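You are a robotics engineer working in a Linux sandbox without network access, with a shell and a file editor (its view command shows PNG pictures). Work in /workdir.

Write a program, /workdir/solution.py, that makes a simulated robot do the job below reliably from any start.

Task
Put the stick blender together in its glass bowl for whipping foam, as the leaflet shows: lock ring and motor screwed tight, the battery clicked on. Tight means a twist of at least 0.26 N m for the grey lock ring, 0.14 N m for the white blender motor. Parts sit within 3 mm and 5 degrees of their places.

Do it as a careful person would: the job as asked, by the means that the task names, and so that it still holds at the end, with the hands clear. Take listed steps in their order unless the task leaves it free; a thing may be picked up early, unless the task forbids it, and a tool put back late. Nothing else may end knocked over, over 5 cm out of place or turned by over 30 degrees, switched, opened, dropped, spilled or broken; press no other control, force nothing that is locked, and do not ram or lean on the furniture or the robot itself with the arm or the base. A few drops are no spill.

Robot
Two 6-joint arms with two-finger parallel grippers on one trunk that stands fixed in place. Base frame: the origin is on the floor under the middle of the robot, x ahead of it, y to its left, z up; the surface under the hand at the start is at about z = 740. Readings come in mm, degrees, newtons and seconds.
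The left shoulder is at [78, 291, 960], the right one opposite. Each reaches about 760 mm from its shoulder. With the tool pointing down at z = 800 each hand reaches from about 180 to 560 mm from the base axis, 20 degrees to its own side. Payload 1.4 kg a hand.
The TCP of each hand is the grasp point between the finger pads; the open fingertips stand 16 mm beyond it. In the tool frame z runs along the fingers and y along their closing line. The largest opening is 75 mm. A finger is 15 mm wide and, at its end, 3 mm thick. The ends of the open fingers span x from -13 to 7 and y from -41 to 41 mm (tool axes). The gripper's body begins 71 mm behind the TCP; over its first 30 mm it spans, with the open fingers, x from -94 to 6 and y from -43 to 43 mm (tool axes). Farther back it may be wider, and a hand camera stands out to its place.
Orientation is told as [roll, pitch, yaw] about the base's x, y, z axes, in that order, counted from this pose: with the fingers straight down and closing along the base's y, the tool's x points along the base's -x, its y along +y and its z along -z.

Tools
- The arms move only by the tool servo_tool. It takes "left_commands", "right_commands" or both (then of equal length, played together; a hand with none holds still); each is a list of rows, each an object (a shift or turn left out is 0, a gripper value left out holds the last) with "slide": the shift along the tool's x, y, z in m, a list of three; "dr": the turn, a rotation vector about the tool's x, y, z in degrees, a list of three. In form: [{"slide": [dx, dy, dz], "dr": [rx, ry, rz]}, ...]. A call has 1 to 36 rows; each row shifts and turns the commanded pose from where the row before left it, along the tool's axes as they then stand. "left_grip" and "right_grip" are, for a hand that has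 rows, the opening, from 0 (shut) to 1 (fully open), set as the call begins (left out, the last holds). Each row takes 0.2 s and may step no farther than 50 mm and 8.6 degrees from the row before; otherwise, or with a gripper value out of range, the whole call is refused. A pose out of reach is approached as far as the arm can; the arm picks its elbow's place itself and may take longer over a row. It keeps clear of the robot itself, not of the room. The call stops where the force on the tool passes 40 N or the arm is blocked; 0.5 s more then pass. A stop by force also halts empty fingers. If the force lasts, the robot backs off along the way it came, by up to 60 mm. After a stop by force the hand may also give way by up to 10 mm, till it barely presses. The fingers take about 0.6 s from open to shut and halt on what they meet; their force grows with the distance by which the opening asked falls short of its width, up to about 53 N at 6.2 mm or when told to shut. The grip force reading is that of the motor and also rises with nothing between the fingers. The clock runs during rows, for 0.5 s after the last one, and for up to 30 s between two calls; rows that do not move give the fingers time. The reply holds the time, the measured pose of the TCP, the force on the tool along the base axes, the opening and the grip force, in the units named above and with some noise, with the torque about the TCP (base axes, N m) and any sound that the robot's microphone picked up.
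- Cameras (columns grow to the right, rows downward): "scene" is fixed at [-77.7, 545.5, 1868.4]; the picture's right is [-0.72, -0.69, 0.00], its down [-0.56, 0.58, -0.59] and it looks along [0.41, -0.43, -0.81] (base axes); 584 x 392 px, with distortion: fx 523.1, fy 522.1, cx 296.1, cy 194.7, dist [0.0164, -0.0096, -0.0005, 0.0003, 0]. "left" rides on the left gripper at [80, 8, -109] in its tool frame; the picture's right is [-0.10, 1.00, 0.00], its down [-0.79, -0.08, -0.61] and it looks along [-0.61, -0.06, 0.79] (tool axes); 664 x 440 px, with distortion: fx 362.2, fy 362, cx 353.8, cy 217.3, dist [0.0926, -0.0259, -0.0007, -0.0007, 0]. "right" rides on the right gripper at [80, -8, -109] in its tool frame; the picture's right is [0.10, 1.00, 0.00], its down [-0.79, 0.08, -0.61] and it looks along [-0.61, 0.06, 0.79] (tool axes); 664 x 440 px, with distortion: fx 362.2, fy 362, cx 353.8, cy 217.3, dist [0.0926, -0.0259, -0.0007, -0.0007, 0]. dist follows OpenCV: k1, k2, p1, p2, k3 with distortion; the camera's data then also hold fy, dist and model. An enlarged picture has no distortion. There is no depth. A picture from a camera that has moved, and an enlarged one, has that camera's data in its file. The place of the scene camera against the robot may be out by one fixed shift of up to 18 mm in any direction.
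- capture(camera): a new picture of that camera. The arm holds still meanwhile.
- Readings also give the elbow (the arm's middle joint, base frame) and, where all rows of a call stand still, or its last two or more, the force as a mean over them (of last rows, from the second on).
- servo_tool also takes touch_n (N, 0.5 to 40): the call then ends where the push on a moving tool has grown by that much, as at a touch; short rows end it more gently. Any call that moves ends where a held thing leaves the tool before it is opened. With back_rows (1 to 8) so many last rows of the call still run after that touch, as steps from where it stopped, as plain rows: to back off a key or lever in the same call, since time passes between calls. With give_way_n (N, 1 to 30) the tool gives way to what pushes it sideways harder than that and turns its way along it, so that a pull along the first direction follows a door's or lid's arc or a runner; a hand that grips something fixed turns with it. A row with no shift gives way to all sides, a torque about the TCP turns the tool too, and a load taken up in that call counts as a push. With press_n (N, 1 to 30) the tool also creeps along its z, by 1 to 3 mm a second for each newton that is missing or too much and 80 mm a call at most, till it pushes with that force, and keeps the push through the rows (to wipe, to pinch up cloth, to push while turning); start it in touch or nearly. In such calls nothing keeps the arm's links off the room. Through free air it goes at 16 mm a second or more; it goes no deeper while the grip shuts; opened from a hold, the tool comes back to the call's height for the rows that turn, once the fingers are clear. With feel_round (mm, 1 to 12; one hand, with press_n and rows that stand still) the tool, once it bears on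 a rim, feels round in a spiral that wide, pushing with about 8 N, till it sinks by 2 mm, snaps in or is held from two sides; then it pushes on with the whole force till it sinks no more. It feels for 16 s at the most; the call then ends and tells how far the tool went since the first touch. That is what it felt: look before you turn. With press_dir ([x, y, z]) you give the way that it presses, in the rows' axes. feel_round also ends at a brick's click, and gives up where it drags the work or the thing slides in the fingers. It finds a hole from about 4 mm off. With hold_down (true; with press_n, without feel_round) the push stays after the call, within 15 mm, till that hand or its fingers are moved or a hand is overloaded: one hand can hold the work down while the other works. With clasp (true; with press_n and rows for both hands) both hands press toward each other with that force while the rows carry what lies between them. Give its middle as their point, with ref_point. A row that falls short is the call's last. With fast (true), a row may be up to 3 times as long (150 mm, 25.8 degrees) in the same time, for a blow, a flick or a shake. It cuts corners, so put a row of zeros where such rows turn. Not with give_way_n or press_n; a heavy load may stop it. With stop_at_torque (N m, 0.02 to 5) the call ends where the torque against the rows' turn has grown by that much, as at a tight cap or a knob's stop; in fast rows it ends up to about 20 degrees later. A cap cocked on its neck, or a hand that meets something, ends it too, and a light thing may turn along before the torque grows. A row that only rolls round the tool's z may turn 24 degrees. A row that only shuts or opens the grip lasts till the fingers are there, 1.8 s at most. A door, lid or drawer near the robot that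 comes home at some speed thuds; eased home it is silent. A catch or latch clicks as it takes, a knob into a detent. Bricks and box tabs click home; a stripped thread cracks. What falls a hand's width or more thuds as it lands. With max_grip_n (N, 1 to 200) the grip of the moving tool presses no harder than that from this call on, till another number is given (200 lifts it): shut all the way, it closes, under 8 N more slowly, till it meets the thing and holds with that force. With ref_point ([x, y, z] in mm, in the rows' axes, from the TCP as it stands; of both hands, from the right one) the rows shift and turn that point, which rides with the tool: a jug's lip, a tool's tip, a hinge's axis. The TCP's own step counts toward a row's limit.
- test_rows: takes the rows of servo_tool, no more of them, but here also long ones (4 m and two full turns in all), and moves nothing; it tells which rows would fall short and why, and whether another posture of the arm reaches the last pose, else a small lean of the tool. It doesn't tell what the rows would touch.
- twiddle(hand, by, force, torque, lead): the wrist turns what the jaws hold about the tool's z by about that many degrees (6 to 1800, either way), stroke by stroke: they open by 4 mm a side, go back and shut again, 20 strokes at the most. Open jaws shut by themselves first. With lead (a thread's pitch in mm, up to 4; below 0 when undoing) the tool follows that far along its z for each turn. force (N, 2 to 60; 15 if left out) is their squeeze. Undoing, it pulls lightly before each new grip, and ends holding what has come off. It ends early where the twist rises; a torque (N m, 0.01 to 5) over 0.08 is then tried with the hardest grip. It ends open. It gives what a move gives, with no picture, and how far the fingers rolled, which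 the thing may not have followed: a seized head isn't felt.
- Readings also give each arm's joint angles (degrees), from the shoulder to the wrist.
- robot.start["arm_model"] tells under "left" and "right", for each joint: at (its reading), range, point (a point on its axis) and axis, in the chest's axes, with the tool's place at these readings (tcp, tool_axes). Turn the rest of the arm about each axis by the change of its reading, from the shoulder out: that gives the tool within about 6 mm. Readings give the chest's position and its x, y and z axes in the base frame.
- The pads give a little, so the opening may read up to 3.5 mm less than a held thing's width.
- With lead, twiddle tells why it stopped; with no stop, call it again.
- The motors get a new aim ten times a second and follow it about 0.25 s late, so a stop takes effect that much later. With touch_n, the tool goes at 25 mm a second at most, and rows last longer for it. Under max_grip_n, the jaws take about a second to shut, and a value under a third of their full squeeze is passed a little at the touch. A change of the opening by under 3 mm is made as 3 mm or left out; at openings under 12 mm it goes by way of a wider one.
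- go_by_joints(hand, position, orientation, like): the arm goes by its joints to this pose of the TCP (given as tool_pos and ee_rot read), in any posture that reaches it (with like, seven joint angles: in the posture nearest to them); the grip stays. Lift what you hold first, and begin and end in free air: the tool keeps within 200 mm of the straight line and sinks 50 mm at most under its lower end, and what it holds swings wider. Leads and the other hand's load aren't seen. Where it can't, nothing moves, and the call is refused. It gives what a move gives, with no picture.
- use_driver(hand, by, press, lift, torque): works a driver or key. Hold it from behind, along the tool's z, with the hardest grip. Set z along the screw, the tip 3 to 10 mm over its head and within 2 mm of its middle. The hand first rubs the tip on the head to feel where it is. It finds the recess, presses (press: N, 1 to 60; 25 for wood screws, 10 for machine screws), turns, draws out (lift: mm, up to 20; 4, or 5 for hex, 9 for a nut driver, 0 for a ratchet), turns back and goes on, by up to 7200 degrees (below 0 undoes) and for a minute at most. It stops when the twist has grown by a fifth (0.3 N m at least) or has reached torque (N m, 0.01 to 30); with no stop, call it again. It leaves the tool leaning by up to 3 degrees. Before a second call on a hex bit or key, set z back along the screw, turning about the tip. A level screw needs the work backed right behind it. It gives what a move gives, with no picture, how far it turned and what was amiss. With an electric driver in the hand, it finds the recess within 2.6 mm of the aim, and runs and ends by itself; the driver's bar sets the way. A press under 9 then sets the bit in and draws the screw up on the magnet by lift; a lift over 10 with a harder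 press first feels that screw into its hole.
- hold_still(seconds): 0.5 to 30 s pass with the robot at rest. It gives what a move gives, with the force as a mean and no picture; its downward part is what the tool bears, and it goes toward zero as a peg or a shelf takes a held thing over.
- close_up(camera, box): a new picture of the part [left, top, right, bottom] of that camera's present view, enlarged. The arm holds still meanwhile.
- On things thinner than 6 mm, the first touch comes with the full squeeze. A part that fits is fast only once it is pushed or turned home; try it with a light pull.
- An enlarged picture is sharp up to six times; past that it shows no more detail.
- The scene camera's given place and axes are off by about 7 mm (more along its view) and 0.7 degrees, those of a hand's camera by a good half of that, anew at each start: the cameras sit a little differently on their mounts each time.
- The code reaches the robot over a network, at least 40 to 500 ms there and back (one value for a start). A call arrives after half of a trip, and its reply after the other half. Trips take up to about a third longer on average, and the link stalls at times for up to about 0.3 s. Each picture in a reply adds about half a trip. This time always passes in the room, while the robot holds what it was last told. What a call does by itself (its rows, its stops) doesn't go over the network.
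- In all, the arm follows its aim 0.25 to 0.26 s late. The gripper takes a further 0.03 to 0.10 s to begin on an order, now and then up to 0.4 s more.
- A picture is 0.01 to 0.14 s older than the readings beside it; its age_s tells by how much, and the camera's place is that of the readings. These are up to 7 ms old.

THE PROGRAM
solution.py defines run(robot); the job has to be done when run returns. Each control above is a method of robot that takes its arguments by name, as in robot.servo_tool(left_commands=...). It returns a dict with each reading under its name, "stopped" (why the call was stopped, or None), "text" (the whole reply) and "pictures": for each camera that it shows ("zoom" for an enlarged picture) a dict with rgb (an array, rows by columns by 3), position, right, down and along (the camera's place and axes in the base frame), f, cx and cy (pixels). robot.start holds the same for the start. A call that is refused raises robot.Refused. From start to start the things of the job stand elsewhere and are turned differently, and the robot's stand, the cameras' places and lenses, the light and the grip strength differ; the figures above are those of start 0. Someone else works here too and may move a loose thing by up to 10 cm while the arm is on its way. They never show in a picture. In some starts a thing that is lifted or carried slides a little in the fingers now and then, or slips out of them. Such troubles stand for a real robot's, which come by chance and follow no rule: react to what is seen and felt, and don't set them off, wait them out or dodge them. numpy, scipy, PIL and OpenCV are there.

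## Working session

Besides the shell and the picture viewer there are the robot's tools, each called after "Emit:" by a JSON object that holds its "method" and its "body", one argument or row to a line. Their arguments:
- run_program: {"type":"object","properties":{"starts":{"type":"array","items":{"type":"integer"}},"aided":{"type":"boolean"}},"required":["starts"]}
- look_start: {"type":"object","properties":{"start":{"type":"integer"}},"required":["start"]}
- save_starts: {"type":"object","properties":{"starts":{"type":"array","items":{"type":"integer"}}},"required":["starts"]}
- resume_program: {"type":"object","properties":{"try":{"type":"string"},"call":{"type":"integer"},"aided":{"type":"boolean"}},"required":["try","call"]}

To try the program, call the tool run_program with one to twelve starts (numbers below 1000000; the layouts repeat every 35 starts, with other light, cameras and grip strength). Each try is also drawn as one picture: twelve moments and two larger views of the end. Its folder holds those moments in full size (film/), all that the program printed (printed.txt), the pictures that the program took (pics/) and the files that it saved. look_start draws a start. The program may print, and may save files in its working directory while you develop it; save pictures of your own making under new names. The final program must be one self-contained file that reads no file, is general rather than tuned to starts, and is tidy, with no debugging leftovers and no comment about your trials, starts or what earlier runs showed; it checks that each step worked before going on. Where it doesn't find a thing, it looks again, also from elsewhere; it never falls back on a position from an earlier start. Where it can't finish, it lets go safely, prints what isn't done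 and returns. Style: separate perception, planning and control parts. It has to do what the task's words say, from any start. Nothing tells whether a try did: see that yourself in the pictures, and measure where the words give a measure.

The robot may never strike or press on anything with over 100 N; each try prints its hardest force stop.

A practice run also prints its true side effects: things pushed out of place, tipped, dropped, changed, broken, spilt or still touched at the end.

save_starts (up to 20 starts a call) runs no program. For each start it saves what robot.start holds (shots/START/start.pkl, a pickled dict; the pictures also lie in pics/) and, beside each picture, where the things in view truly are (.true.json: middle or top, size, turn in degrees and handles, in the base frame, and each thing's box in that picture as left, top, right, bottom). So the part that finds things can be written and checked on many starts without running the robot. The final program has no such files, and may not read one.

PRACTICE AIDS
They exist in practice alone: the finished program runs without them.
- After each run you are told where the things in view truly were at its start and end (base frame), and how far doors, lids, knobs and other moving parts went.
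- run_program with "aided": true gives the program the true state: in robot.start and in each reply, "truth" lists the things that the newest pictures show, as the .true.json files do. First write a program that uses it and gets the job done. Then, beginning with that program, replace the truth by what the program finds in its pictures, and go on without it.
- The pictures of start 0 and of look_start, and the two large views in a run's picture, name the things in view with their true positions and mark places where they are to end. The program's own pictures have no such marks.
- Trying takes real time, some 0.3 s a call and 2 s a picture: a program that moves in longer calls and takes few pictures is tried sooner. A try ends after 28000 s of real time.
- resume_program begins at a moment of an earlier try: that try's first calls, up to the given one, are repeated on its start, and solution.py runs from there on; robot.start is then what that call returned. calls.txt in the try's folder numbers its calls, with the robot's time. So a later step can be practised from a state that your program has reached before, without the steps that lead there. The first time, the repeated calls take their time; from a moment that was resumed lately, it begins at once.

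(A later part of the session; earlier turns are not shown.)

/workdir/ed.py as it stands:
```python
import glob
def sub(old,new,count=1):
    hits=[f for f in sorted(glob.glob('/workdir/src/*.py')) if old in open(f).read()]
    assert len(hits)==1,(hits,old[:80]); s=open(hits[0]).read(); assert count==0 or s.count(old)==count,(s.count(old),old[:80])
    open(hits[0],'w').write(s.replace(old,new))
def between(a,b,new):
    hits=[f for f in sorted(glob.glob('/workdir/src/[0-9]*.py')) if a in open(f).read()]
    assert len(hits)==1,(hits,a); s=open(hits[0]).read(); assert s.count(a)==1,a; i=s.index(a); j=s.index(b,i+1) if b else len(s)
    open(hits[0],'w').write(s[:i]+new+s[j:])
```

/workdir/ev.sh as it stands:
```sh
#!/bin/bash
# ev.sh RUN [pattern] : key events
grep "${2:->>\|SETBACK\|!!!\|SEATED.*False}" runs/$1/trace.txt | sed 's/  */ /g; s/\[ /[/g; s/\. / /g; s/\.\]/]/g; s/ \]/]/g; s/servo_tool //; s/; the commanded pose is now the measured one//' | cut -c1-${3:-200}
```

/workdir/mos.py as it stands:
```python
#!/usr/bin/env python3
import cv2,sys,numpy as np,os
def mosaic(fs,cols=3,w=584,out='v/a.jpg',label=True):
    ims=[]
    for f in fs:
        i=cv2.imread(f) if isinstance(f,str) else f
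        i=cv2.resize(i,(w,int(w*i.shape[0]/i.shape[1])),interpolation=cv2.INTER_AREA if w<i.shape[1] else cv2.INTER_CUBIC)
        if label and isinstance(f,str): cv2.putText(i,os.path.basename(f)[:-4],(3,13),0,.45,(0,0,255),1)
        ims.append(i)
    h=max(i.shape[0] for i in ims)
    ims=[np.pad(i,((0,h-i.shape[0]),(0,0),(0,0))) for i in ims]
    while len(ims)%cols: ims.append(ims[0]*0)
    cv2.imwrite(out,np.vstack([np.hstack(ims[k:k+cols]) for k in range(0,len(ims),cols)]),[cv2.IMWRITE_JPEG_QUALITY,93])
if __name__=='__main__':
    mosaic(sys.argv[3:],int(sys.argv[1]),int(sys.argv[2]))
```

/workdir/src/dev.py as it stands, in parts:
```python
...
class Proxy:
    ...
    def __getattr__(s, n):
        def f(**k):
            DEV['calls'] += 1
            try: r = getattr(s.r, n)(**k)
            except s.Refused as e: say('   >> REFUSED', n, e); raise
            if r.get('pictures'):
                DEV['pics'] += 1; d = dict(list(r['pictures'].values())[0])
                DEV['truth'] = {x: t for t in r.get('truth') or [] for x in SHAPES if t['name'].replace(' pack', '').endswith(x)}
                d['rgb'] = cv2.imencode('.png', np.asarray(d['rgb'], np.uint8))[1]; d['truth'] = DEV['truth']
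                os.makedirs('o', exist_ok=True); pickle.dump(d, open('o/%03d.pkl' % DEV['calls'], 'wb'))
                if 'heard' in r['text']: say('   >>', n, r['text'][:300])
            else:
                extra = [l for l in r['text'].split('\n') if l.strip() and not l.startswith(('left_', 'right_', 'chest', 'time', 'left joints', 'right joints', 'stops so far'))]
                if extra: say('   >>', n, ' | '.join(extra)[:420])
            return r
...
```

```bash
cd /workdir; cat src/70_task.py
```

```text
# ======================================================================================
# Control: looking, handling, and the job
# ======================================================================================

class Lookout:
    """Takes the hands' cameras to where they see the things."""

    TABLE_AREA = ((200, -550), (800, 550))
    WIDE_AREA = ((120, -700), (820, 700))
    SEARCH_ORDER = ("stand", "lid", "bowl", "bush", "battery", "ring", "motor", "foot", "coupling")

    def __init__(self, world, hands):
        self.world, self.hands = world, hands
        self.random = np.random.default_rng(0)
        self.surveyed, self.false_finds = False, Counter()

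    def look(self, side, names, doubt, points=None):
        """Measures things in one picture; gives the set of those that were found."""
        world = self.world
        if points is None:
            points = np.vstack([world.pose(name) @ SHAPES[name].skin for name in names])
        picture = self.hands[side].picture_of(points, 6 + 1.5 * doubt**2)
        found = {name for name in names if world.see(side, picture, name, doubt)}
        for name in found:
            del self.false_finds[name]
        return found

    def look_at_joint(self, sides, name, guide, doubt):
        """Measures a part together with one that it goes on; gives the set of those found.

        The glass bowl is left out under the lid, whose edges it bends into false ones.
        """
        size = max(SHAPES[name].radius, SHAPES[guide].radius if guide == "bowl" else 25)
        zone = self.world.pose(name).p + 0.75 * box_corners((-size, size), (-size, size), (-30, 30))
        names = [name] if guide == name or (name, guide) == ("lid", "bowl") else [name, guide]
        return {found for side in sides
                for found in self.look(side, names, doubt, None if name == "foot" else zone)}

    def watch(self, side, name, height, descent=0.0):
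        """Goes to where the camera sees that height over a part's seat; tells whether it could."""
        size = 95 if name == "stand" or "bowl" in (name, JOINTS[name].base) else 65
        place = self.world.seat(name) if name in JOINTS else self.world.pose(name)
        pose = plan_viewpoint(self.world, side, place.along(height), size, descent)
        if pose:
            self.hands[side].travel(pose, grip=FULL_OPENING)
        return pose is not None

    def _calibrate(self):
        for side, hand in self.hands.items():
            for opening in (FULL_OPENING, 15):
                hand.grip(opening)
                self.world.see_fingers(side, hand.picture([160, 110, 550, 370]))

    def _overview(self, side, postures):
        hand, shots = self.hands[side], []
        for joints in postures:
            hand.travel(joints, grip=0)
            picture = hand.picture()
            self.world.see_board(side, picture)
            shots.append((side, picture, self.world.reading[side]))
        hand.park()
        return shots

    def _overviews_of(self, place, count):
        target = np.array([*place[:2], TABLE_TOP])
        return [shot for side in SIDES for shot in self._overview(
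            side, plan_overviews(self.world, side, target, self.random, count))]

    def _missing(self):
        return [name for name in self.SEARCH_ORDER if name not in self.world.things]

    def find_missing(self):
        """Finds the things whose places aren't known: near where they were, then everywhere."""
        world, shots = self.world, []
        for name in filter(world.last_seen.__contains__, self._missing()):
            place = world.last_seen[name][:2]
            shots += self._overviews_of(place, 3)
            least = 0.42 + 0.1 * self.false_finds[name]
            find_thing(world, search_in(world, shots), name, (place - 150, place + 150), least=least)
            self.false_finds[name] += 1
        if not self._missing():
            return
        if self.surveyed:
            for y in (-250, 0, 250):
                shots += self._overviews_of([self.random.uniform(250, 550), y], 1)
        else:
            self._calibrate()
        for side in SIDES:
            shots += self._overview(side, plan_survey(world, side))
        search = search_in(world, shots)
        for name in self._missing():
            find_thing(world, search, name, self.WIDE_AREA if self.surveyed else self.TABLE_AREA)
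        if not self.surveyed:
            world.clutter, self.surveyed = find_clutter(world, search), True
        if self._missing():
            raise Setback(f"the {self._missing()[0]} is nowhere to be seen")


class Mover:
    """Picks things up, carries them and sets them down."""

    def __init__(self, world, hands, lookout):
        self.world, self.hands, self.lookout = world, hands, lookout

    def _corrected(self, grasp, doubt):
        """The grasp, adjusted to a new look at its thing."""
        name = grasp.name
        if not self.lookout.look(grasp.side, [name], doubt):
            self.world.forget(name)
            raise Setback(f"the {name} is not where it was")
        self.world.note_if_flat(name)
        grasp = Surroundings(self.world, grasp.side).best_grasp(name, grasp.hold, near=grasp)
        if grasp is None:
            raise Setback(f"there is no room to grasp the {name}")
        return grasp

    def take(self, grasp):
        """Closes a hand on a thing, looking at it on the way; gives that hand."""
        world, name, hold, hand = self.world, grasp.name, grasp.hold, self.hands[grasp.side]
        world.failures[grasp.side, hold] += 1
        self.hands[OTHER[grasp.side]].park()
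        hand.travel(grasp.backed_off(45), grip=FULL_OPENING)
        planned, grasp = grasp, self._corrected(grasp, 4)
        if norm(grasp.tool.p - planned.tool.p) > 10:
            hand.travel(grasp.backed_off(45))
            grasp = self._corrected(grasp, 3)
        hand.move(grasp.backed_off(24), rest=1, grip=hold.opening)
        grasp = self._corrected(grasp, 2)
        hand.reach(grasp.backed_off(16), 1.5)
        hand.reach(grasp.tool, 1.5, 6.0)
        held = hand.tool.inv() @ world.pose(name)
        if norm(hand.tool.p - grasp.tool.p) < 5:
            hand.grip(0)
        if abs(hand.opening + 1 - hold.width) > 4:
            hand.grip(hold.opening)
            hand.move(grasp.backed_off(45))
            world.forget(name)
            raise Setback(f"the fingers missed the {name}")
        centring = (hold.tool().inv().p - held.p) * [0, 1, 0]
        world.put(name, hand.tool @ held.shifted(centring), spread(2, 4), holder=grasp.side)
        world.failures[grasp.side, hold] -= 1
        hand.grasp = grasp
        return hand

    def lift(self, hand):
        hand.move(hand.aim.shifted(UP * 12), 6.0)
        hand.move(hand.grasp.backed_off(45), rest=1)
        self.lookout.look(hand.side, [hand.load], 3)

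    def _placement(self, hand, goal):
        held, opening = self.world.things[hand.load].pose, hand.grasp.hold.width + 8
        return Surroundings(self.world, hand.side).placement(held, goal, opening, 3)

    def carry_over(self, hand, goal):
        plan = self._placement(hand, goal)
        if plan is None:
            self.world.failures[hand.side, hand.grasp.hold] += 1
            raise Setback(f"the {hand.load} can't be set down as it is held")
        hand.travel(plan[1].shifted(UP * goal.rise))

    def release(self, hand):
        name = hand.load
        if hand.push > 12:
            hand.relax()
        self.world.put(name, self.world.pose(name), spread(1.5, 2))
        hand.grip(min(hand.grasp.hold.width + 14, FULL_OPENING))
        hand.rise(60)

    def set_down(self, hand, goal):
        """Carries a thing to a place on the table and leaves it there."""
        world, name = self.world, hand.load
        self.carry_over(hand, goal)
        self.lookout.look(hand.side, [name], 3)
        hand.reach(tool_for(world, name, goal.pose, 8), within=2)
        hand.move(tool_for(world, name, goal.pose, 0), 3.0)
        hand.move(hand.aim, push=2, rest=3)
        self.release(hand)
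        if not self.lookout.look(hand.side, [name], 4):
            world.forget(name)
            raise Setback(f"the {name} did not stay where it was set down")
        world.note_if_flat(name)

    def shift(self, grasp):
        hand = self.take(grasp)
        self.lift(hand)
        self.set_down(hand, grasp.goal)

    def _put_away(self, hand, site):
        """Stands what a hand holds on a free place, or else returns it to where it was taken."""
        world, name = self.world, hand.load
        if world.is_threaded(name):
            hand.rise(JOINTS[name].gates[0].height + 15 - world.misfit(name)[1])
        for place in parking_places(world, name, site, SHAPES[name].radius):
            if self._placement(hand, Goal(Pose(place))):
                self.set_down(hand, Goal(Pose(place)))
                return
        hand.travel(hand.grasp.backed_off(45))
        hand.move(hand.grasp.backed_off(3), 5.0)
        self.release(hand)

    def withdraw(self, site):
        """Empties and parks both hands."""
        for hand in sorted(self.hands.values(), key=lambda hand: bool(hand.load)):
            if hand.load:
                self._put_away(hand, site)
            elif not hand.is_parked:
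                hand.relax()
                if 3 < hand.opening < FULL_OPENING - 5:
                    hand.grip(hand.opening + 12)
                with contextlib.suppress(Setback):
                    hand.rise(45)
            hand.park()


class Job:
    """Takes the leaflet's steps in turn, checking each one and trying again where it failed."""

    TRIES = 7
    PECKS = 10
    SPARE_TWIST = 1.4

    def __init__(self, robot):
        self.world = World(robot.start)
        self.hands = {side: Hand(robot, self.world, side) for side in SIDES}
        self.lookout = Lookout(self.world, self.hands)
        self.mover = Mover(self.world, self.hands, self.lookout)
        self.site, self.done, self.todo = None, [], [("place", "stand")]
        for name, joint in JOINTS.items():
            self.todo += [("mount", name), ("screw", name)] if joint.thread else [("mount", name)]

    # ---- making room

    def _loose_things(self):
        return [name for action, name in self.todo if action != "screw"]

    def _prepared_grasp(self, name, goal):
        """A grasp that takes a thing to a goal, once it or its neighbours have been moved for it."""
        for _ in range(4):
            grasp = (plan_grasp(self.world, name, [goal])
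                     or plan_parking(self.world, name, self.site, goal)
                     or plan_unblocking(self.world, name, self.site, self._loose_things()))
            if grasp is None:
                break
            if grasp.goal is goal:
                return grasp
            self.mover.shift(grasp)
        self.world.forget(name)
        raise Setback(f"no hand can get at the {name}")

    def place(self, name):
        """Clears a site within reach of both hands and sets the stand on it."""
        world = self.world
        self.site = choose_site(world)
        for _ in JOINTS:
            blockers = in_the_way(world, self.site)
            plans = itertools.chain((plan_parking(world, b, self.site) for b in blockers),
                                    (plan_unblocking(world, b, self.site, JOINTS) for b in blockers))
            grasp = next(filter(None, plans), None)
            if grasp is None:
                break
            self.mover.shift(grasp)
        if blockers:
            world.forget(blockers[0])
            raise Setback(f"the {blockers[0]} can't be moved out of the way")
        if norm(world.pose(name).p - self.site) > 10:
            self.mover.shift(self._prepared_grasp(name, Goal(Pose(self.site))))

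    # ---- putting a part on

    def _pass_gate(self, hand, gate, watchers):
        """Lines the held part up over a narrow place and tries it until it is seen to go in."""
        world, name = self.world, hand.load
        depth = min(4.0, gate.height - JOINTS[name].stop)
        for peck in range(self.PECKS):
            hand.move(tool_for(world, name, gate_axis(world, name, gate), 4), 4.0)
            if gate.play > 5:
                return
            self.lookout.look_at_joint(watchers, name, gate.guide, 3)
            aside = rot(UP * 137.5 * peck) @ [0.25 * max(peck - 2, 0), 0, 0]
            above = tool_for(world, name, gate_axis(world, name, gate).shifted(aside), 3)
            hand.settle(above, gate.play, 6)
            hand.peck(above, 3 + depth, rest=2)
            self.lookout.look_at_joint(watchers[:1], name, gate.guide, 2)
            if depth < 3 or world.misfit(name)[1] < gate.height - 1.5:
                return
        raise Setback(f"the {name} does not go on")

    def _press_home(self, hand, watchers):
        """Presses the held part on, harder and harder, until it snaps or is seen to be flush."""
        world, name, joint = self.world, hand.load, JOINTS[hand.load]
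        for _ in range(4):
            for force in (12, 19, 26, 33):
                if not world.snapped:
                    with contextlib.suppress(Setback):
                        hand.press(force)
            if not hand.load:
                break
            self.lookout.look_at_joint(watchers, name, joint.base, 3)
            if world.snapped or world.misfit(name)[1] < 2:
                return
            hand.relax()
            self._pass_gate(hand, joint.gates[-1], watchers)
        raise Setback(f"the {name} does not snap on")

    def mount(self, name):
        """Fetches a part and lowers it onto its seat, while the other hand's camera watches."""
        world, joint = self.world, JOINTS[name]
        if world.is_threaded(name) and self._inspect(name):
            return
        goal = Goal(world.seat(name).shifted(UP * joint.stop), joint.gates[0].height + 20 - joint.stop)
        hand = self.mover.take(self._prepared_grasp(name, goal))
        if not world.is_threaded(name):
            self.mover.lift(hand)
            self.mover.carry_over(hand, goal)
        height, world.snapped = world.misfit(name)[1], False
        gates = [gate for gate in joint.gates if gate.height < height + 1.5] or joint.gates[-1:]
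        watchers = [OTHER[hand.side], hand.side]
        if not self.lookout.watch(watchers[0], name, np.mean([gate.height for gate in gates]),
                                  height - joint.stop):
            del watchers[0]
        if len(self.lookout.look_at_joint(watchers, name, joint.gates[0].guide, 3)) < 2:
            if not world.is_threaded(name):
                raise Setback(f"the {name} is not seen over the {gates[0].guide}")
        for gate in gates:
            self._pass_gate(hand, gate, watchers)
        hand.move(tool_for(world, name, gate_axis(world, name, gates[-1]), joint.stop - gates[-1].height),
                  2.0, push=2, rest=2)
        if joint.snaps:
            self._press_home(hand, watchers)
        self.mover.release(hand)
        world.note_dropped(name)
        self.lookout.look_at_joint(watchers, name, joint.witness, 3)
        if not world.confirm_seated(name):
            raise Setback(f"the {name} does not sit right")

    def _inspect(self, name):
        """Looks at a part of the whipper with each hand in turn; tells whether it sits right."""
        world, seen = self.world, False
        self.mover.withdraw(self.site)
        for side, hand in self.hands.items():
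            if self.lookout.watch(side, name, world.misfit(name)[1] + 10 if name in JOINTS else 10):
                witness = JOINTS[name].witness if name in JOINTS else name
                seen |= name in self.lookout.look_at_joint([side], name, witness, 3)
                hand.park()
        if not seen:
            world.forget(name)
            self.lookout.find_missing()
        return world.confirm_seated(name) if name in JOINTS else seen

    # ---- screwing a part tight

    def _stroke(self, hand, grasp, push):
        """Grips, bears down and turns as far as the wrist goes; yields the twist on the way."""
        hand.turn(RUN_UP, 3.0)
        idle = np.clip(hand.twist, 0, 0.2)
        hand.settle(grasp.tool, 1.5, 2)
        hand.grip(0)
        if abs(hand.opening + 1 - grasp.hold.width) > 4:
            raise Setback(f"the fingers missed the {grasp.name}")
        for _ in range(4):
            hand.press(push)
            hand.turn(STROKE / 4, 4.0)
            yield hand.twist - idle

    def screw(self, name):
        """Turns a part until it holds the twist twice running, and checks that it went down."""
        world, thread = self.world, JOINTS[name].thread
        grasp = plan_turning(world, name, thread.proud, SIDES)
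        hand = self.hands[grasp.side]
        self.hands[OTHER[grasp.side]].park()
        hand.travel(wound_back(grasp.backed_off(40)), grip=FULL_OPENING)
        self.lookout.look(hand.side, [name], 3)
        turned, firm = thread.turn * np.clip(0.9 - world.misfit(name)[1] / thread.proud, 0, 1), 0
        hand.move(wound_back(plan_turning(world, name, thread.proud + 3, [hand.side]).tool), 6.0)
        while True:
            left = max(1 - turned / thread.turn, 0)
            grasp = plan_turning(world, name, thread.proud * left, [hand.side])
            push = 12 if left > 0.25 else thread.push + (6 if turned > thread.turn + 300 else 0)
            for twist in self._stroke(hand, grasp, push):
                turned += STROKE / 4
                firm = firm + 1 if twist > self.SPARE_TWIST * thread.twist else 0
                if firm >= 2:
                    break
            hand.relax()
            hand.grip(FULL_OPENING)
            if firm >= 2 or turned > thread.turn + 700:
                break
            hand.turn(-STROKE - RUN_UP, 8.0)
        hand.rise(60)
        world.note_dropped(name, screwed=True)
        self._inspect(name)
        if firm < 2 or world.misfit(name)[1] > thread.proud / 2:
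            raise Setback(f"the {name} does not come tight")

    # ---- the whole

    def _recover(self):
        """Frees the hands, finds what is missing, and takes the last step back if it is undone."""
        self.mover.withdraw(self.site)
        self.lookout.find_missing()
        if self.done and self.done[-1][0] != "screw" and not self.world.is_threaded(self.todo[0][1]):
            if not self._inspect(self.done[-1][1]):
                self.todo.insert(0, self.done.pop())

    def _take_step(self):
        action, name = self.todo[0]
        getattr(self, action)(name)
        self.done.append(self.todo.pop(0))

    def work(self):
        """Takes all steps; raises the last setback of one that fails too often."""
        tries, upset = Counter(), True
        while self.todo:
            try:
                if upset:
                    self._recover()
                self._take_step()
                upset = False
            except Setback:
                tries[self.todo[0]] += 1
                upset = True
                if tries[self.todo[0]] >= self.TRIES:
                    raise

    def finish(self):
        """Leaves both hands empty and clear, and tells what isn't done."""
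        for _ in range(3):
            with contextlib.suppress(Setback):
                self.mover.withdraw(self.site)
        if self.todo:
            print("Not done:", ", ".join(f"{action} the {name}" for action, name in self.todo))


def run(robot):
    job = Job(robot)
    try:
        job.work()
    except Setback as setback:
        print(f"Giving up: {setback}.")
    finally:
        job.finish()
```

```bash
cd /workdir; ./ev.sh 028_start22 "FIND\|SETBACK\|STEP\|>>" 150 | head -70
```

```text
0 STEP recover
36 FIND stand 0.46 [595.5 -113.8 758] tilt 2 true [600.0, -93.0, 756.0] 0 !!! 1s
36 FIND lid 0.44 [637.3 -315.1 761.9] tilt 2 true [635.0, -282.0, 762.0] 0 !!! 1s
36 FIND bowl 0.39 [612.4 84.1 780] tilt 4 true [616.0, 94.0, 784.0] 0 1s
36 FIND bush 0.56 [459.9 86.4 758.5] tilt 1 true [461.0, 98.0, 757.0] 0 3s
36 FIND battery None true [421.0, -318.0, 768.0] 20 6s
36 FIND ring 0.44 [698.1 -314.9 763.2] tilt 32 true [478.0, 227.0, 756.0] 13 !!! 3s
36 FIND motor 0.49 [767 -203.1 762.6] tilt 85 true [344.0, -141.0, 764.0] 91 !!! 13s
36 FIND foot 0.53 [785.8 -293 763.7] tilt 93 true [465.0, 5.0, 814.0] 0 !!! 15s
36 FIND coupling 0.38 [792.2 -58 748.5] tilt 82 true [414.0, -219.0, 748.0] 89 !!! 4s
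36 SETBACK the battery is nowhere to be seen
36 STEP recover
78 FIND battery None true [421.0, -318.0, 768.0] 20 8s
78 SETBACK the battery is nowhere to be seen
78 STEP recover
122 FIND battery None true [421.0, -318.0, 768.0] 20 8s
122 SETBACK the battery is nowhere to be seen
122 STEP recover
164 FIND battery None true [421.0, -318.0, 768.0] 20 8s
164 SETBACK the battery is nowhere to be seen
164 STEP recover
208 FIND battery None true [421.0, -318.0, 768.0] 20 7s
208 SETBACK the battery is nowhere to be seen
208 STEP recover
250 FIND battery None true [421.0, -318.0, 768.0] 20 8s
250 SETBACK the battery is nowhere to be seen
250 STEP recover
292 FIND battery 0.42 [424 -330.4 765.3] tilt 21 true [421.0, -318.0, 768.0] 20 8s
292 STEP place_stand
315 STEP mount_bowl
437 SETBACK the bowl does not go on
437 STEP recover
456 STEP mount_bowl
458 SETBACK the bowl is not where it was
458 STEP recover
477 FIND bowl 0.46 [266 269.2 779.4] tilt 4 true [265.0, 269.0, 777.0] 0 3s
483 STEP mount_bowl
573 SETBACK the bowl does not sit right
573 STEP recover
601 FIND stand None true [278.0, 4.0, 748.0] 0 2s
645 FIND stand 0.61 [342.7 688.7 776.1] tilt 26 true [278.0, 4.0, 748.0] 0 !!! 17s
645 STEP place_stand
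668 SETBACK the stand is not where it was
671 STEP end
```

```bash
cd /workdir; for s in 0 1 5 13; do echo == $s; ./ev.sh 028_start$s ">>\|SETBACK\|!!!\|SEATED" 130; done
```

```text
== 0
38 FIND ring 0.55 [727.6 -41.7 766.9] tilt 39 true [478.0, 296.0, 758.0] 0 !!! 3s
38 FIND coupling 0.42 [750.7 297.3 751.5] tilt 5 true [424.0, -188.0, 748.0] 90 !!! 4s
107 SEATED bowl True [0.3 -0.1 0.1] true [1 1 37] 0
134 SEATED foot True [2.1 -0.2 0.3] true [0 1 34] 0
168 SEATED lid True [1 1.1 0.2] true [1 0 43] 0
208 SEATED bush True [0.2 0.5 0.5] true [1 0 9] 0
208 SETBACK no hand can get at the ring
276 SEATED bush True [0.5 -0.1 0.5] true [1 0 9] 0
319 SEATED ring True [1.9 6.2 0.3] true [0 0 18] 0
411 SEATED ring True [1.4 0.5 0.2] true [0 0 12] 0
411 SETBACK no hand can get at the coupling
416 FIND coupling 0.53 [790.7 177.3 747.1] tilt 87 true [424.0, -188.0, 748.0] 90 !!! 2s
416 SETBACK no hand can get at the coupling
517 SEATED coupling True [0.2 1.2 0.5] true [0 0 66] 0
557 SEATED motor True [1.3 5.4 0.1] true [0 0 111] 0
611 SEATED motor True [0.5 0.8 0.7] true [0 0 106] 0
637 >> heard: snap
646 SEATED battery True [1.1 1 0.4] true [0 1 68] 1
== 1
140 SEATED bowl False [3.1 2.6 3] true [1 0 40] 4
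140 SETBACK the bowl does not sit right
154 SEATED bowl True [2.3 -0.4 3.2] true [1 0 40] 4
181 SEATED foot True [0.8 0 3.3] true [0 4 35] 4
219 SEATED lid True [2.1 -2 1.2] true [1 0 43] 0
262 SEATED bush True [0.5 1.2 0.5] true [0 1 9] 0
276 SETBACK the right hand has no clear way
292 SEATED bush True [0.2 -0.1 0.2] true [0 1 9] 0
328 SEATED ring True [1.4 6.3 0.3] true [0 0 18] 0
422 SEATED ring True [0.9 0.4 0.2] true [0 0 12] 0
452 SEATED coupling True [0.4 1.2 0.2] true [1 0 66] 0
484 SEATED motor False [11.2 2.6 1.1] true [0 0 111] 0
484 SETBACK the motor does not sit right
501 SEATED motor True [1.1 6.9 2.1] true [0 0 111] 0
559 SEATED motor True [1.2 1.1 0.8] true [0 0 106] 0
586 >> heard: snap
594 SEATED battery True [0.3 0.8 0.6] true [0 0 67] 0
== 5
104 SEATED bowl True [0.8 0.4 0.8] true [1 0 37] 0
152 SEATED foot True [1.3 -0.7 0.4] true [1 -1 34] 0
186 SEATED lid True [0.9 0.9 0.3] true [0 -1 43] 0
223 SEATED bush True [0.4 -0.5 0.7] true [0 0 9] 0
262 SEATED ring True [1.1 5.8 0.3] true [0 0 18] 0
347 SEATED ring True [1.3 -0.3 0.1] true [0 0 12] 0
358 SETBACK the left hand has no clear way
369 SETBACK the coupling is not where it was
414 SEATED coupling True [0.6 0.9 0.4] true [-1 0 66] 0
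449 SEATED motor True [1.6 5.4 0.4] true [0 0 111] 0
504 SEATED motor True [0.5 0.6 1.2] true [0 0 106] 0
533 >> heard: snap
541 SEATED battery True [0.1 0.4 0.5] true [0 0 67] 1
== 13
53 >> the left forearm leant on something, up to 9 N
54 >> the left forearm leant on something, up to 26 N
55 >> the left forearm leant on something, up to 32 N | hardest press of base, trunk or arm so far: 32 N
56 >> the left forearm leant on something, up to 32 N | hardest press of base, trunk or arm so far: 32 N
57 >> the left forearm leant on something, up to 30 N | hardest press of base, trunk or arm so far: 32 N
59 >> hardest press of base, trunk or arm so far: 32 N
60 >> hardest press of base, trunk or arm so far: 32 N
62 >> hardest press of base, trunk or arm so far: 32 N
64 >> hardest press of base, trunk or arm so far: 32 N
65 >> hardest press of base, trunk or arm so far: 32 N
66 >> hardest press of base, trunk or arm so far: 32 N
67 >> hardest press of base, trunk or arm so far: 32 N
68 >> hardest press of base, trunk or arm so far: 32 N
70 >> hardest press of base, trunk or arm so far: 32 N
72 >> hardest press of base, trunk or arm so far: 32 N
73 >> hardest press of base, trunk or arm so far: 32 N
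74 >> hardest press of base, trunk or arm so far: 32 N
75 >> hardest press of base, trunk or arm so far: 32 N
76 >> hardest press of base, trunk or arm so far: 32 N
77 >> hardest press of base, trunk or arm so far: 32 N
79 >> hardest press of base, trunk or arm so far: 32 N
80 >> hardest press of base, trunk or arm so far: 32 N
82 >> hardest press of base, trunk or arm so far: 32 N
84 >> hardest press of base, trunk or arm so far: 32 N
85 >> hardest press of base, trunk or arm so far: 32 N
86 >> hardest press of base, trunk or arm so far: 32 N
87 >> hardest press of base, trunk or arm so far: 32 N
88 >> hardest press of base, trunk or arm so far: 32 N
90 >> hardest press of base, trunk or arm so far: 32 N
91 >> hardest press of base, trunk or arm so far: 32 N
94 >> hardest press of base, trunk or arm so far: 32 N
97 >> hardest press of base, trunk or arm so far: 32 N
98 >> hardest press of base, trunk or arm so far: 32 N
100 >> hardest press of base, trunk or arm so far: 32 N
101 >> hardest press of base, trunk or arm so far: 32 N
102 >> hardest press of base, trunk or arm so far: 32 N
104 SEATED bowl True [0.9 -0.6 0.4] true [0 0 37] 0
105 >> hardest press of base, trunk or arm so far: 32 N
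106 >> hardest press of base, trunk or arm so far: 32 N
108 >> hardest press of base, trunk or arm so far: 32 N
110 >> hardest press of base, trunk or arm so far: 32 N
111 >> hardest press of base, trunk or arm so far: 32 N
112 >> hardest press of base, trunk or arm so far: 32 N
113 >> hardest press of base, trunk or arm so far: 32 N
114 >> hardest press of base, trunk or arm so far: 32 N
115 >> hardest press of base, trunk or arm so far: 32 N
117 >> hardest press of base, trunk or arm so far: 32 N
118 >> hardest press of base, trunk or arm so far: 32 N
121 >> hardest press of base, trunk or arm so far: 32 N
122 >> hardest press of base, trunk or arm so far: 32 N
125 >> hardest press of base, trunk or arm so far: 32 N
126 >> hardest press of base, trunk or arm so far: 32 N
127 >> hardest press of base, trunk or arm so far: 32 N
129 >> hardest press of base, trunk or arm so far: 32 N
130 >> hardest press of base, trunk or arm so far: 32 N
131 >> hardest press of base, trunk or arm so far: 32 N
133 SEATED foot True [1 -0.4 0.3] true [1 1 34] 0
134 >> hardest press of base, trunk or arm so far: 32 N
135 >> hardest press of base, trunk or arm so far: 32 N
136 >> hardest press of base, trunk or arm so far: 32 N
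138 >> hardest press of base, trunk or arm so far: 32 N
140 >> hardest press of base, trunk or arm so far: 32 N
141 >> hardest press of base, trunk or arm so far: 32 N
142 >> hardest press of base, trunk or arm so far: 32 N
143 >> hardest press of base, trunk or arm so far: 32 N
144 >> hardest press of base, trunk or arm so far: 32 N
146 >> hardest press of base, trunk or arm so far: 32 N
147 >> hardest press of base, trunk or arm so far: 32 N
148 >> hardest press of base, trunk or arm so far: 32 N
151 >> hardest press of base, trunk or arm so far: 32 N
154 >> hardest press of base, trunk or arm so far: 32 N
156 >> hardest press of base, trunk or arm so far: 32 N
159 >> hardest press of base, trunk or arm so far: 32 N
161 >> hardest press of base, trunk or arm so far: 32 N
162 >> hardest press of base, trunk or arm so far: 32 N
163 >> hardest press of base, trunk or arm so far: 32 N
165 SEATED lid True [0.2 0.9 0.2] true [-1 1 43] 0
166 >> hardest press of base, trunk or arm so far: 32 N
167 >> hardest press of base, trunk or arm so far: 32 N
169 >> hardest press of base, trunk or arm so far: 32 N
171 >> hardest press of base, trunk or arm so far: 32 N
172 >> hardest press of base, trunk or arm so far: 32 N
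173 >> hardest press of base, trunk or arm so far: 32 N
174 >> hardest press of base, trunk or arm so far: 32 N
175 >> hardest press of base, trunk or arm so far: 32 N
176 >> hardest press of base, trunk or arm so far: 32 N
177 >> hardest press of base, trunk or arm so far: 32 N
179 >> hardest press of base, trunk or arm so far: 32 N
180 >> hardest press of base, trunk or arm so far: 32 N
181 >> hardest press of base, trunk or arm so far: 32 N
184 >> hardest press of base, trunk or arm so far: 32 N
187 >> hardest press of base, trunk or arm so far: 32 N
189 >> hardest press of base, trunk or arm so far: 32 N
192 >> hardest press of base, trunk or arm so far: 32 N
193 >> hardest press of base, trunk or arm so far: 32 N
194 >> hardest press of base, trunk or arm so far: 32 N
196 >> hardest press of base, trunk or arm so far: 32 N
199 >> hardest press of base, trunk or arm so far: 32 N
200 >> hardest press of base, trunk or arm so far: 32 N
201 >> hardest press of base, trunk or arm so far: 32 N
202 >> hardest press of base, trunk or arm so far: 32 N
203 >> hardest press of base, trunk or arm so far: 32 N
204 >> hardest press of base, trunk or arm so far: 32 N
206 >> hardest press of base, trunk or arm so far: 32 N
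209 >> hardest press of base, trunk or arm so far: 32 N
211 >> hardest press of base, trunk or arm so far: 32 N
212 >> hardest press of base, trunk or arm so far: 32 N
213 >> hardest press of base, trunk or arm so far: 32 N
215 SEATED bush True [0.3 1.4 0.4] true [0 0 9] 0
216 >> hardest press of base, trunk or arm so far: 32 N
217 >> hardest press of base, trunk or arm so far: 32 N
218 >> hardest press of base, trunk or arm so far: 32 N
220 >> hardest press of base, trunk or arm so far: 32 N
222 >> hardest press of base, trunk or arm so far: 32 N
223 >> hardest press of base, trunk or arm so far: 32 N
224 >> hardest press of base, trunk or arm so far: 32 N
225 >> hardest press of base, trunk or arm so far: 32 N
226 >> hardest press of base, trunk or arm so far: 32 N
227 >> hardest press of base, trunk or arm so far: 32 N
229 >> hardest press of base, trunk or arm so far: 32 N
230 >> hardest press of base, trunk or arm so far: 32 N
233 >> hardest press of base, trunk or arm so far: 32 N
234 >> hardest press of base, trunk or arm so far: 32 N
237 >> hardest press of base, trunk or arm so far: 32 N
239 >> hardest press of base, trunk or arm so far: 32 N
242 >> hardest press of base, trunk or arm so far: 32 N
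244 >> hardest press of base, trunk or arm so far: 32 N
247 >> hardest press of base, trunk or arm so far: 32 N
248 >> hardest press of base, trunk or arm so far: 32 N
250 >> hardest press of base, trunk or arm so far: 32 N
251 >> hardest press of base, trunk or arm so far: 32 N
252 >> hardest press of base, trunk or arm so far: 32 N
254 SEATED ring True [1.8 7.1 0.2] true [0 0 18] 0
255 >> hardest press of base, trunk or arm so far: 32 N
256 >> hardest press of base, trunk or arm so far: 32 N
258 >> hardest press of base, trunk or arm so far: 32 N
259 >> hardest press of base, trunk or arm so far: 32 N
260 >> hardest press of base, trunk or arm so far: 32 N
261 >> hardest press of base, trunk or arm so far: 32 N
262 >> hardest press of base, trunk or arm so far: 32 N
263 >> hardest press of base, trunk or arm so far: 32 N
264 >> hardest press of base, trunk or arm so far: 32 N
265 >> hardest press of base, trunk or arm so far: 32 N
266 >> hardest press of base, trunk or arm so far: 32 N
267 >> hardest press of base, trunk or arm so far: 32 N
268 >> hardest press of base, trunk or arm so far: 32 N
269 >> hardest press of base, trunk or arm so far: 32 N
270 >> hardest press of base, trunk or arm so far: 32 N
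271 >> hardest press of base, trunk or arm so far: 32 N
272 >> hardest press of base, trunk or arm so far: 32 N
273 >> hardest press of base, trunk or arm so far: 32 N
274 >> hardest press of base, trunk or arm so far: 32 N
275 >> hardest press of base, trunk or arm so far: 32 N
276 >> hardest press of base, trunk or arm so far: 32 N
277 >> hardest press of base, trunk or arm so far: 32 N
278 >> hardest press of base, trunk or arm so far: 32 N
279 >> hardest press of base, trunk or arm so far: 32 N
280 >> hardest press of base, trunk or arm so far: 32 N
281 >> hardest press of base, trunk or arm so far: 32 N
282 >> hardest press of base, trunk or arm so far: 32 N
283 >> hardest press of base, trunk or arm so far: 32 N
284 >> hardest press of base, trunk or arm so far: 32 N
285 >> hardest press of base, trunk or arm so far: 32 N
286 >> hardest press of base, trunk or arm so far: 32 N
287 >> hardest press of base, trunk or arm so far: 32 N
288 >> hardest press of base, trunk or arm so far: 32 N
289 >> hardest press of base, trunk or arm so far: 32 N
290 >> hardest press of base, trunk or arm so far: 32 N
291 >> hardest press of base, trunk or arm so far: 32 N
292 >> hardest press of base, trunk or arm so far: 32 N
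293 >> hardest press of base, trunk or arm so far: 32 N
294 >> hardest press of base, trunk or arm so far: 32 N
295 >> hardest press of base, trunk or arm so far: 32 N
296 >> hardest press of base, trunk or arm so far: 32 N
297 >> hardest press of base, trunk or arm so far: 32 N
298 >> hardest press of base, trunk or arm so far: 32 N
299 >> hardest press of base, trunk or arm so far: 32 N
300 >> hardest press of base, trunk or arm so far: 32 N
301 >> hardest press of base, trunk or arm so far: 32 N
302 >> hardest press of base, trunk or arm so far: 32 N
303 >> hardest press of base, trunk or arm so far: 32 N
304 >> hardest press of base, trunk or arm so far: 32 N
305 >> hardest press of base, trunk or arm so far: 32 N
306 >> hardest press of base, trunk or arm so far: 32 N
307 >> hardest press of base, trunk or arm so far: 32 N
308 >> hardest press of base, trunk or arm so far: 32 N
309 >> hardest press of base, trunk or arm so far: 32 N
310 >> hardest press of base, trunk or arm so far: 32 N
311 >> hardest press of base, trunk or arm so far: 32 N
312 >> hardest press of base, trunk or arm so far: 32 N
313 >> hardest press of base, trunk or arm so far: 32 N
314 >> hardest press of base, trunk or arm so far: 32 N
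315 >> hardest press of base, trunk or arm so far: 32 N
316 >> hardest press of base, trunk or arm so far: 32 N
317 >> hardest press of base, trunk or arm so far: 32 N
318 >> hardest press of base, trunk or arm so far: 32 N
319 >> hardest press of base, trunk or arm so far: 32 N
320 >> hardest press of base, trunk or arm so far: 32 N
321 >> hardest press of base, trunk or arm so far: 32 N
322 >> hardest press of base, trunk or arm so far: 32 N
323 >> hardest press of base, trunk or arm so far: 32 N
324 >> hardest press of base, trunk or arm so far: 32 N
325 >> hardest press of base, trunk or arm so far: 32 N
326 >> hardest press of base, trunk or arm so far: 32 N
327 >> hardest press of base, trunk or arm so far: 32 N
328 >> hardest press of base, trunk or arm so far: 32 N
329 >> hardest press of base, trunk or arm so far: 32 N
330 >> hardest press of base, trunk or arm so far: 32 N
331 >> hardest press of base, trunk or arm so far: 32 N
332 >> hardest press of base, trunk or arm so far: 32 N
333 >> hardest press of base, trunk or arm so far: 32 N
334 >> hardest press of base, trunk or arm so far: 32 N
335 >> hardest press of base, trunk or arm so far: 32 N
336 >> hardest press of base, trunk or arm so far: 32 N
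337 >> hardest press of base, trunk or arm so far: 32 N
338 >> hardest press of base, trunk or arm so far: 32 N
339 >> hardest press of base, trunk or arm so far: 32 N
340 >> hardest press of base, trunk or arm so far: 32 N
341 >> hardest press of base, trunk or arm so far: 32 N
343 >> hardest press of base, trunk or arm so far: 32 N
344 >> hardest press of base, trunk or arm so far: 32 N
346 >> hardest press of base, trunk or arm so far: 32 N
346 SEATED ring True [2.4 1.5 0.4] true [0 0 12] 0
347 >> hardest press of base, trunk or arm so far: 32 N
348 SETBACK there is no room to grasp the coupling
349 >> hardest press of base, trunk or arm so far: 32 N
350 >> hardest press of base, trunk or arm so far: 32 N
351 >> hardest press of base, trunk or arm so far: 32 N
352 >> hardest press of base, trunk or arm so far: 32 N
354 >> hardest press of base, trunk or arm so far: 32 N
356 >> hardest press of base, trunk or arm so far: 32 N
357 >> hardest press of base, trunk or arm so far: 32 N
358 >> hardest press of base, trunk or arm so far: 32 N
359 >> hardest press of base, trunk or arm so far: 32 N
360 >> hardest press of base, trunk or arm so far: 32 N
362 >> hardest press of base, trunk or arm so far: 32 N
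363 >> hardest press of base, trunk or arm so far: 32 N
364 >> hardest press of base, trunk or arm so far: 32 N
367 >> hardest press of base, trunk or arm so far: 32 N
370 >> hardest press of base, trunk or arm so far: 32 N
371 >> hardest press of base, trunk or arm so far: 32 N
373 >> hardest press of base, trunk or arm so far: 32 N
374 >> hardest press of base, trunk or arm so far: 32 N
375 >> hardest press of base, trunk or arm so far: 32 N
377 SEATED coupling True [0.3 0.7 0.3] true [0 0 66] 0
378 >> hardest press of base, trunk or arm so far: 32 N
379 >> hardest press of base, trunk or arm so far: 32 N
380 >> hardest press of base, trunk or arm so far: 32 N
382 >> hardest press of base, trunk or arm so far: 32 N
384 >> hardest press of base, trunk or arm so far: 32 N
385 >> hardest press of base, trunk or arm so far: 32 N
386 >> hardest press of base, trunk or arm so far: 32 N
387 >> hardest press of base, trunk or arm so far: 32 N
388 >> hardest press of base, trunk or arm so far: 32 N
390 >> hardest press of base, trunk or arm so far: 32 N
391 >> hardest press of base, trunk or arm so far: 32 N
392 >> hardest press of base, trunk or arm so far: 32 N
395 >> hardest press of base, trunk or arm so far: 32 N
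398 >> hardest press of base, trunk or arm so far: 32 N
400 >> hardest press of base, trunk or arm so far: 32 N
403 >> hardest press of base, trunk or arm so far: 32 N
404 >> hardest press of base, trunk or arm so far: 32 N
406 >> hardest press of base, trunk or arm so far: 32 N
407 >> hardest press of base, trunk or arm so far: 32 N
408 >> hardest press of base, trunk or arm so far: 32 N
410 SEATED motor True [0.2 5.4 0.7]
411 >> hardest press of base, trunk or arm so far: 32 N
412 >> hardest press of base, trunk or arm so far: 32 N
413 >> hardest press of base, trunk or arm so far: 32 N
414 >> hardest press of base, trunk or arm so far: 32 N
416 >> hardest press of base, trunk or arm so far: 32 N
417 >> hardest press of base, trunk or arm so far: 32 N
418 >> hardest press of base, trunk or arm so far: 32 N
419 >> hardest press of base, trunk or arm so far: 32 N
420 >> hardest press of base, trunk or arm so far: 32 N
421 >> hardest press of base, trunk or arm so far: 32 N
422 >> hardest press of base, trunk or arm so far: 32 N
423 >> hardest press of base, trunk or arm so far: 32 N
424 >> hardest press of base, trunk or arm so far: 32 N
425 >> hardest press of base, trunk or arm so far: 32 N
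426 >> hardest press of base, trunk or arm so far: 32 N
427 >> hardest press of base, trunk or arm so far: 32 N
428 >> hardest press of base, trunk or arm so far: 32 N
429 >> hardest press of base, trunk or arm so far: 32 N
430 >> hardest press of base, trunk or arm so far: 32 N
431 >> hardest press of base, trunk or arm so far: 32 N
432 >> hardest press of base, trunk or arm so far: 32 N
433 >> hardest press of base, trunk or arm so far: 32 N
434 >> hardest press of base, trunk or arm so far: 32 N
435 >> hardest press of base, trunk or arm so far: 32 N
436 >> hardest press of base, trunk or arm so far: 32 N
437 >> hardest press of base, trunk or arm so far: 32 N
438 >> hardest press of base, trunk or arm so far: 32 N
439 >> hardest press of base, trunk or arm so far: 32 N
440 >> hardest press of base, trunk or arm so far: 32 N
441 >> hardest press of base, trunk or arm so far: 32 N
442 >> hardest press of base, trunk or arm so far: 32 N
443 >> hardest press of base, trunk or arm so far: 32 N
444 >> hardest press of base, trunk or arm so far: 32 N
445 >> hardest press of base, trunk or arm so far: 32 N
446 >> hardest press of base, trunk or arm so far: 32 N
447 >> hardest press of base, trunk or arm so far: 32 N
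448 >> hardest press of base, trunk or arm so far: 32 N
449 >> hardest press of base, trunk or arm so far: 32 N
450 >> hardest press of base, trunk or arm so far: 32 N
451 >> hardest press of base, trunk or arm so far: 32 N
452 >> hardest press of base, trunk or arm so far: 32 N
453 >> hardest press of base, trunk or arm so far: 32 N
454 >> hardest press of base, trunk or arm so far: 32 N
455 >> hardest press of base, trunk or arm so far: 32 N
456 >> hardest press of base, trunk or arm so far: 32 N
457 >> hardest press of base, trunk or arm so far: 32 N
458 >> hardest press of base, trunk or arm so far: 32 N
459 >> hardest press of base, trunk or arm so far: 32 N
460 >> hardest press of base, trunk or arm so far: 32 N
461 >> hardest press of base, trunk or arm so far: 32 N
462 >> hardest press of base, trunk or arm so far: 32 N
464 >> hardest press of base, trunk or arm so far: 32 N
465 >> hardest press of base, trunk or arm so far: 32 N
466 >> hardest press of base, trunk or arm so far: 32 N
467 >> hardest press of base, trunk or arm so far: 32 N
469 >> hardest press of base, trunk or arm so far: 32 N
470 >> hardest press of base, trunk or arm so far: 32 N
470 SEATED motor True [0.1 1 0.8] true [0 0 106] 0
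471 >> hardest press of base, trunk or arm so far: 32 N
473 >> hardest press of base, trunk or arm so far: 32 N
475 >> hardest press of base, trunk or arm so far: 32 N
476 >> hardest press of base, trunk or arm so far: 32 N
477 >> hardest press of base, trunk or arm so far: 32 N
478 >> hardest press of base, trunk or arm so far: 32 N
479 >> hardest press of base, trunk or arm so far: 32 N
481 >> heard: thud | hardest press of base, trunk or arm so far: 32 N | stopped in row 7 (right hand): the held thing left the too
481 SETBACK the battery slipped out of the hand
482 >> go_by_joints hardest press of base, trunk or arm so far: 32 N
483 >> hardest press of base, trunk or arm so far: 32 N
484 >> hardest press of base, trunk or arm so far: 32 N
485 >> hardest press of base, trunk or arm so far: 32 N
486 >> hardest press of base, trunk or arm so far: 32 N
487 >> hardest press of base, trunk or arm so far: 32 N
489 >> hardest press of base, trunk or arm so far: 32 N
491 >> hardest press of base, trunk or arm so far: 32 N
492 >> hardest press of base, trunk or arm so far: 32 N
494 >> hardest press of base, trunk or arm so far: 32 N
496 >> hardest press of base, trunk or arm so far: 32 N
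498 >> hardest press of base, trunk or arm so far: 32 N
499 >> hardest press of base, trunk or arm so far: 32 N
501 >> hardest press of base, trunk or arm so far: 32 N
503 >> hardest press of base, trunk or arm so far: 32 N
504 >> hardest press of base, trunk or arm so far: 32 N
505 >> hardest press of base, trunk or arm so far: 32 N
506 >> hardest press of base, trunk or arm so far: 32 N
507 >> hardest press of base, trunk or arm so far: 32 N
508 >> hardest press of base, trunk or arm so far: 32 N
510 >> hardest press of base, trunk or arm so far: 32 N
511 >> hardest press of base, trunk or arm so far: 32 N
512 >> hardest press of base, trunk or arm so far: 32 N
515 >> hardest press of base, trunk or arm so far: 32 N
518 >> hardest press of base, trunk or arm so far: 32 N
519 >> hardest press of base, trunk or arm so far: 32 N
520 >> hardest press of base, trunk or arm so far: 32 N
521 >> hardest press of base, trunk or arm so far: 32 N
522 >> hardest press of base, trunk or arm so far: 32 N
524 >> hardest press of base, trunk or arm so far: 32 N
525 >> hardest press of base, trunk or arm so far: 32 N
526 >> hardest press of base, trunk or arm so far: 32 N
527 >> heard: snap | hardest press of base, trunk or arm so far: 32 N
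528 >> hardest press of base, trunk or arm so far: 32 N
531 >> hardest press of base, trunk or arm so far: 32 N
532 >> hardest press of base, trunk or arm so far: 32 N
533 >> hardest press of base, trunk or arm so far: 32 N
535 SEATED battery True [0.2 0.6 0.6] true [0 1 68] 1
536 >> hardest press of base, trunk or arm so far: 32 N
537 >> hardest press of base, trunk or arm so far: 32 N
538 >> hardest press of base, trunk or arm so far: 32 N
539 >> hardest press of base, trunk or arm so far: 32 N
540 >> hardest press of base, trunk or arm so far: 32 N
541 >> hardest press of base, trunk or arm so far: 32 N
542 >> hardest press of base, trunk or arm so far: 32 N
543 >> hardest press of base, trunk or arm so far: 32 N
```

```bash
cd /workdir; cat > ev.sh <<'E'
#!/bin/bash
# ev.sh RUN [pattern] [width] [lines]: key events
sed 's/ *|\? *hardest press of base, trunk or arm so far: [0-9]* N//' runs/$1/trace.txt | grep -v ">> [a-z_]*$" | grep "${2:->>\|SETBACK\|!!!\|SEATED.*False}" | sed 's/  */ /g; s/\[ /[/g; s/\. / /g; s/\.\]/]/g; s/ \]/]/g; s/servo_tool //; s/; the commanded pose is now the measured one//; s/\.0,/,/g; s/\.0\]/]/g' | cut -c1-${3:-160} | head -${4:-40}
E
cat > tr.sh <<'E'
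#!/bin/bash
# tr.sh RUN FROM TO [grep -v pattern] [width]
awk -v a=$2 -v b=$3 '$1+0>=a && $1+0<=b' runs/$1/trace.txt | sed 's/ *|\? *hardest press of base, trunk or arm so far: [0-9]* N//' | grep -v ">> [a-z_]*$" | grep -v "${4:-XXXX}" | sed 's/  */ /g; s/\[ /[/g; s/\. / /g; s/\.\]/]/g; s/ \]/]/g; s/-0 /0 /g' | cut -c1-${5:-130} | head -70
E
python3 - <<'E'
from ed import *
sub("'right joints', 'stops so far'))]","'right joints', 'stops so far', 'hardest press'))]")
E
ls runs/028_start22/o | head -30 | tr '\n' ' '; python3 mos.py 4 480 $(ls runs/028_start22/o/0[0-3]*.jpg | head -12)
```

```text
008.pkl 010.pkl 012.pkl 014.pkl 016.jpg 016.pkl 018.jpg 018.pkl 020.jpg 020.pkl 022.jpg 022.pkl 024.jpg 024.pkl 027.jpg 027.pkl 029.jpg 029.pkl 031.jpg 031.pkl 033.jpg 033.pkl 035.jpg 035.pkl 038.jpg 038.pkl 041.jpg 041.pkl 044.jpg 044.pkl 
```

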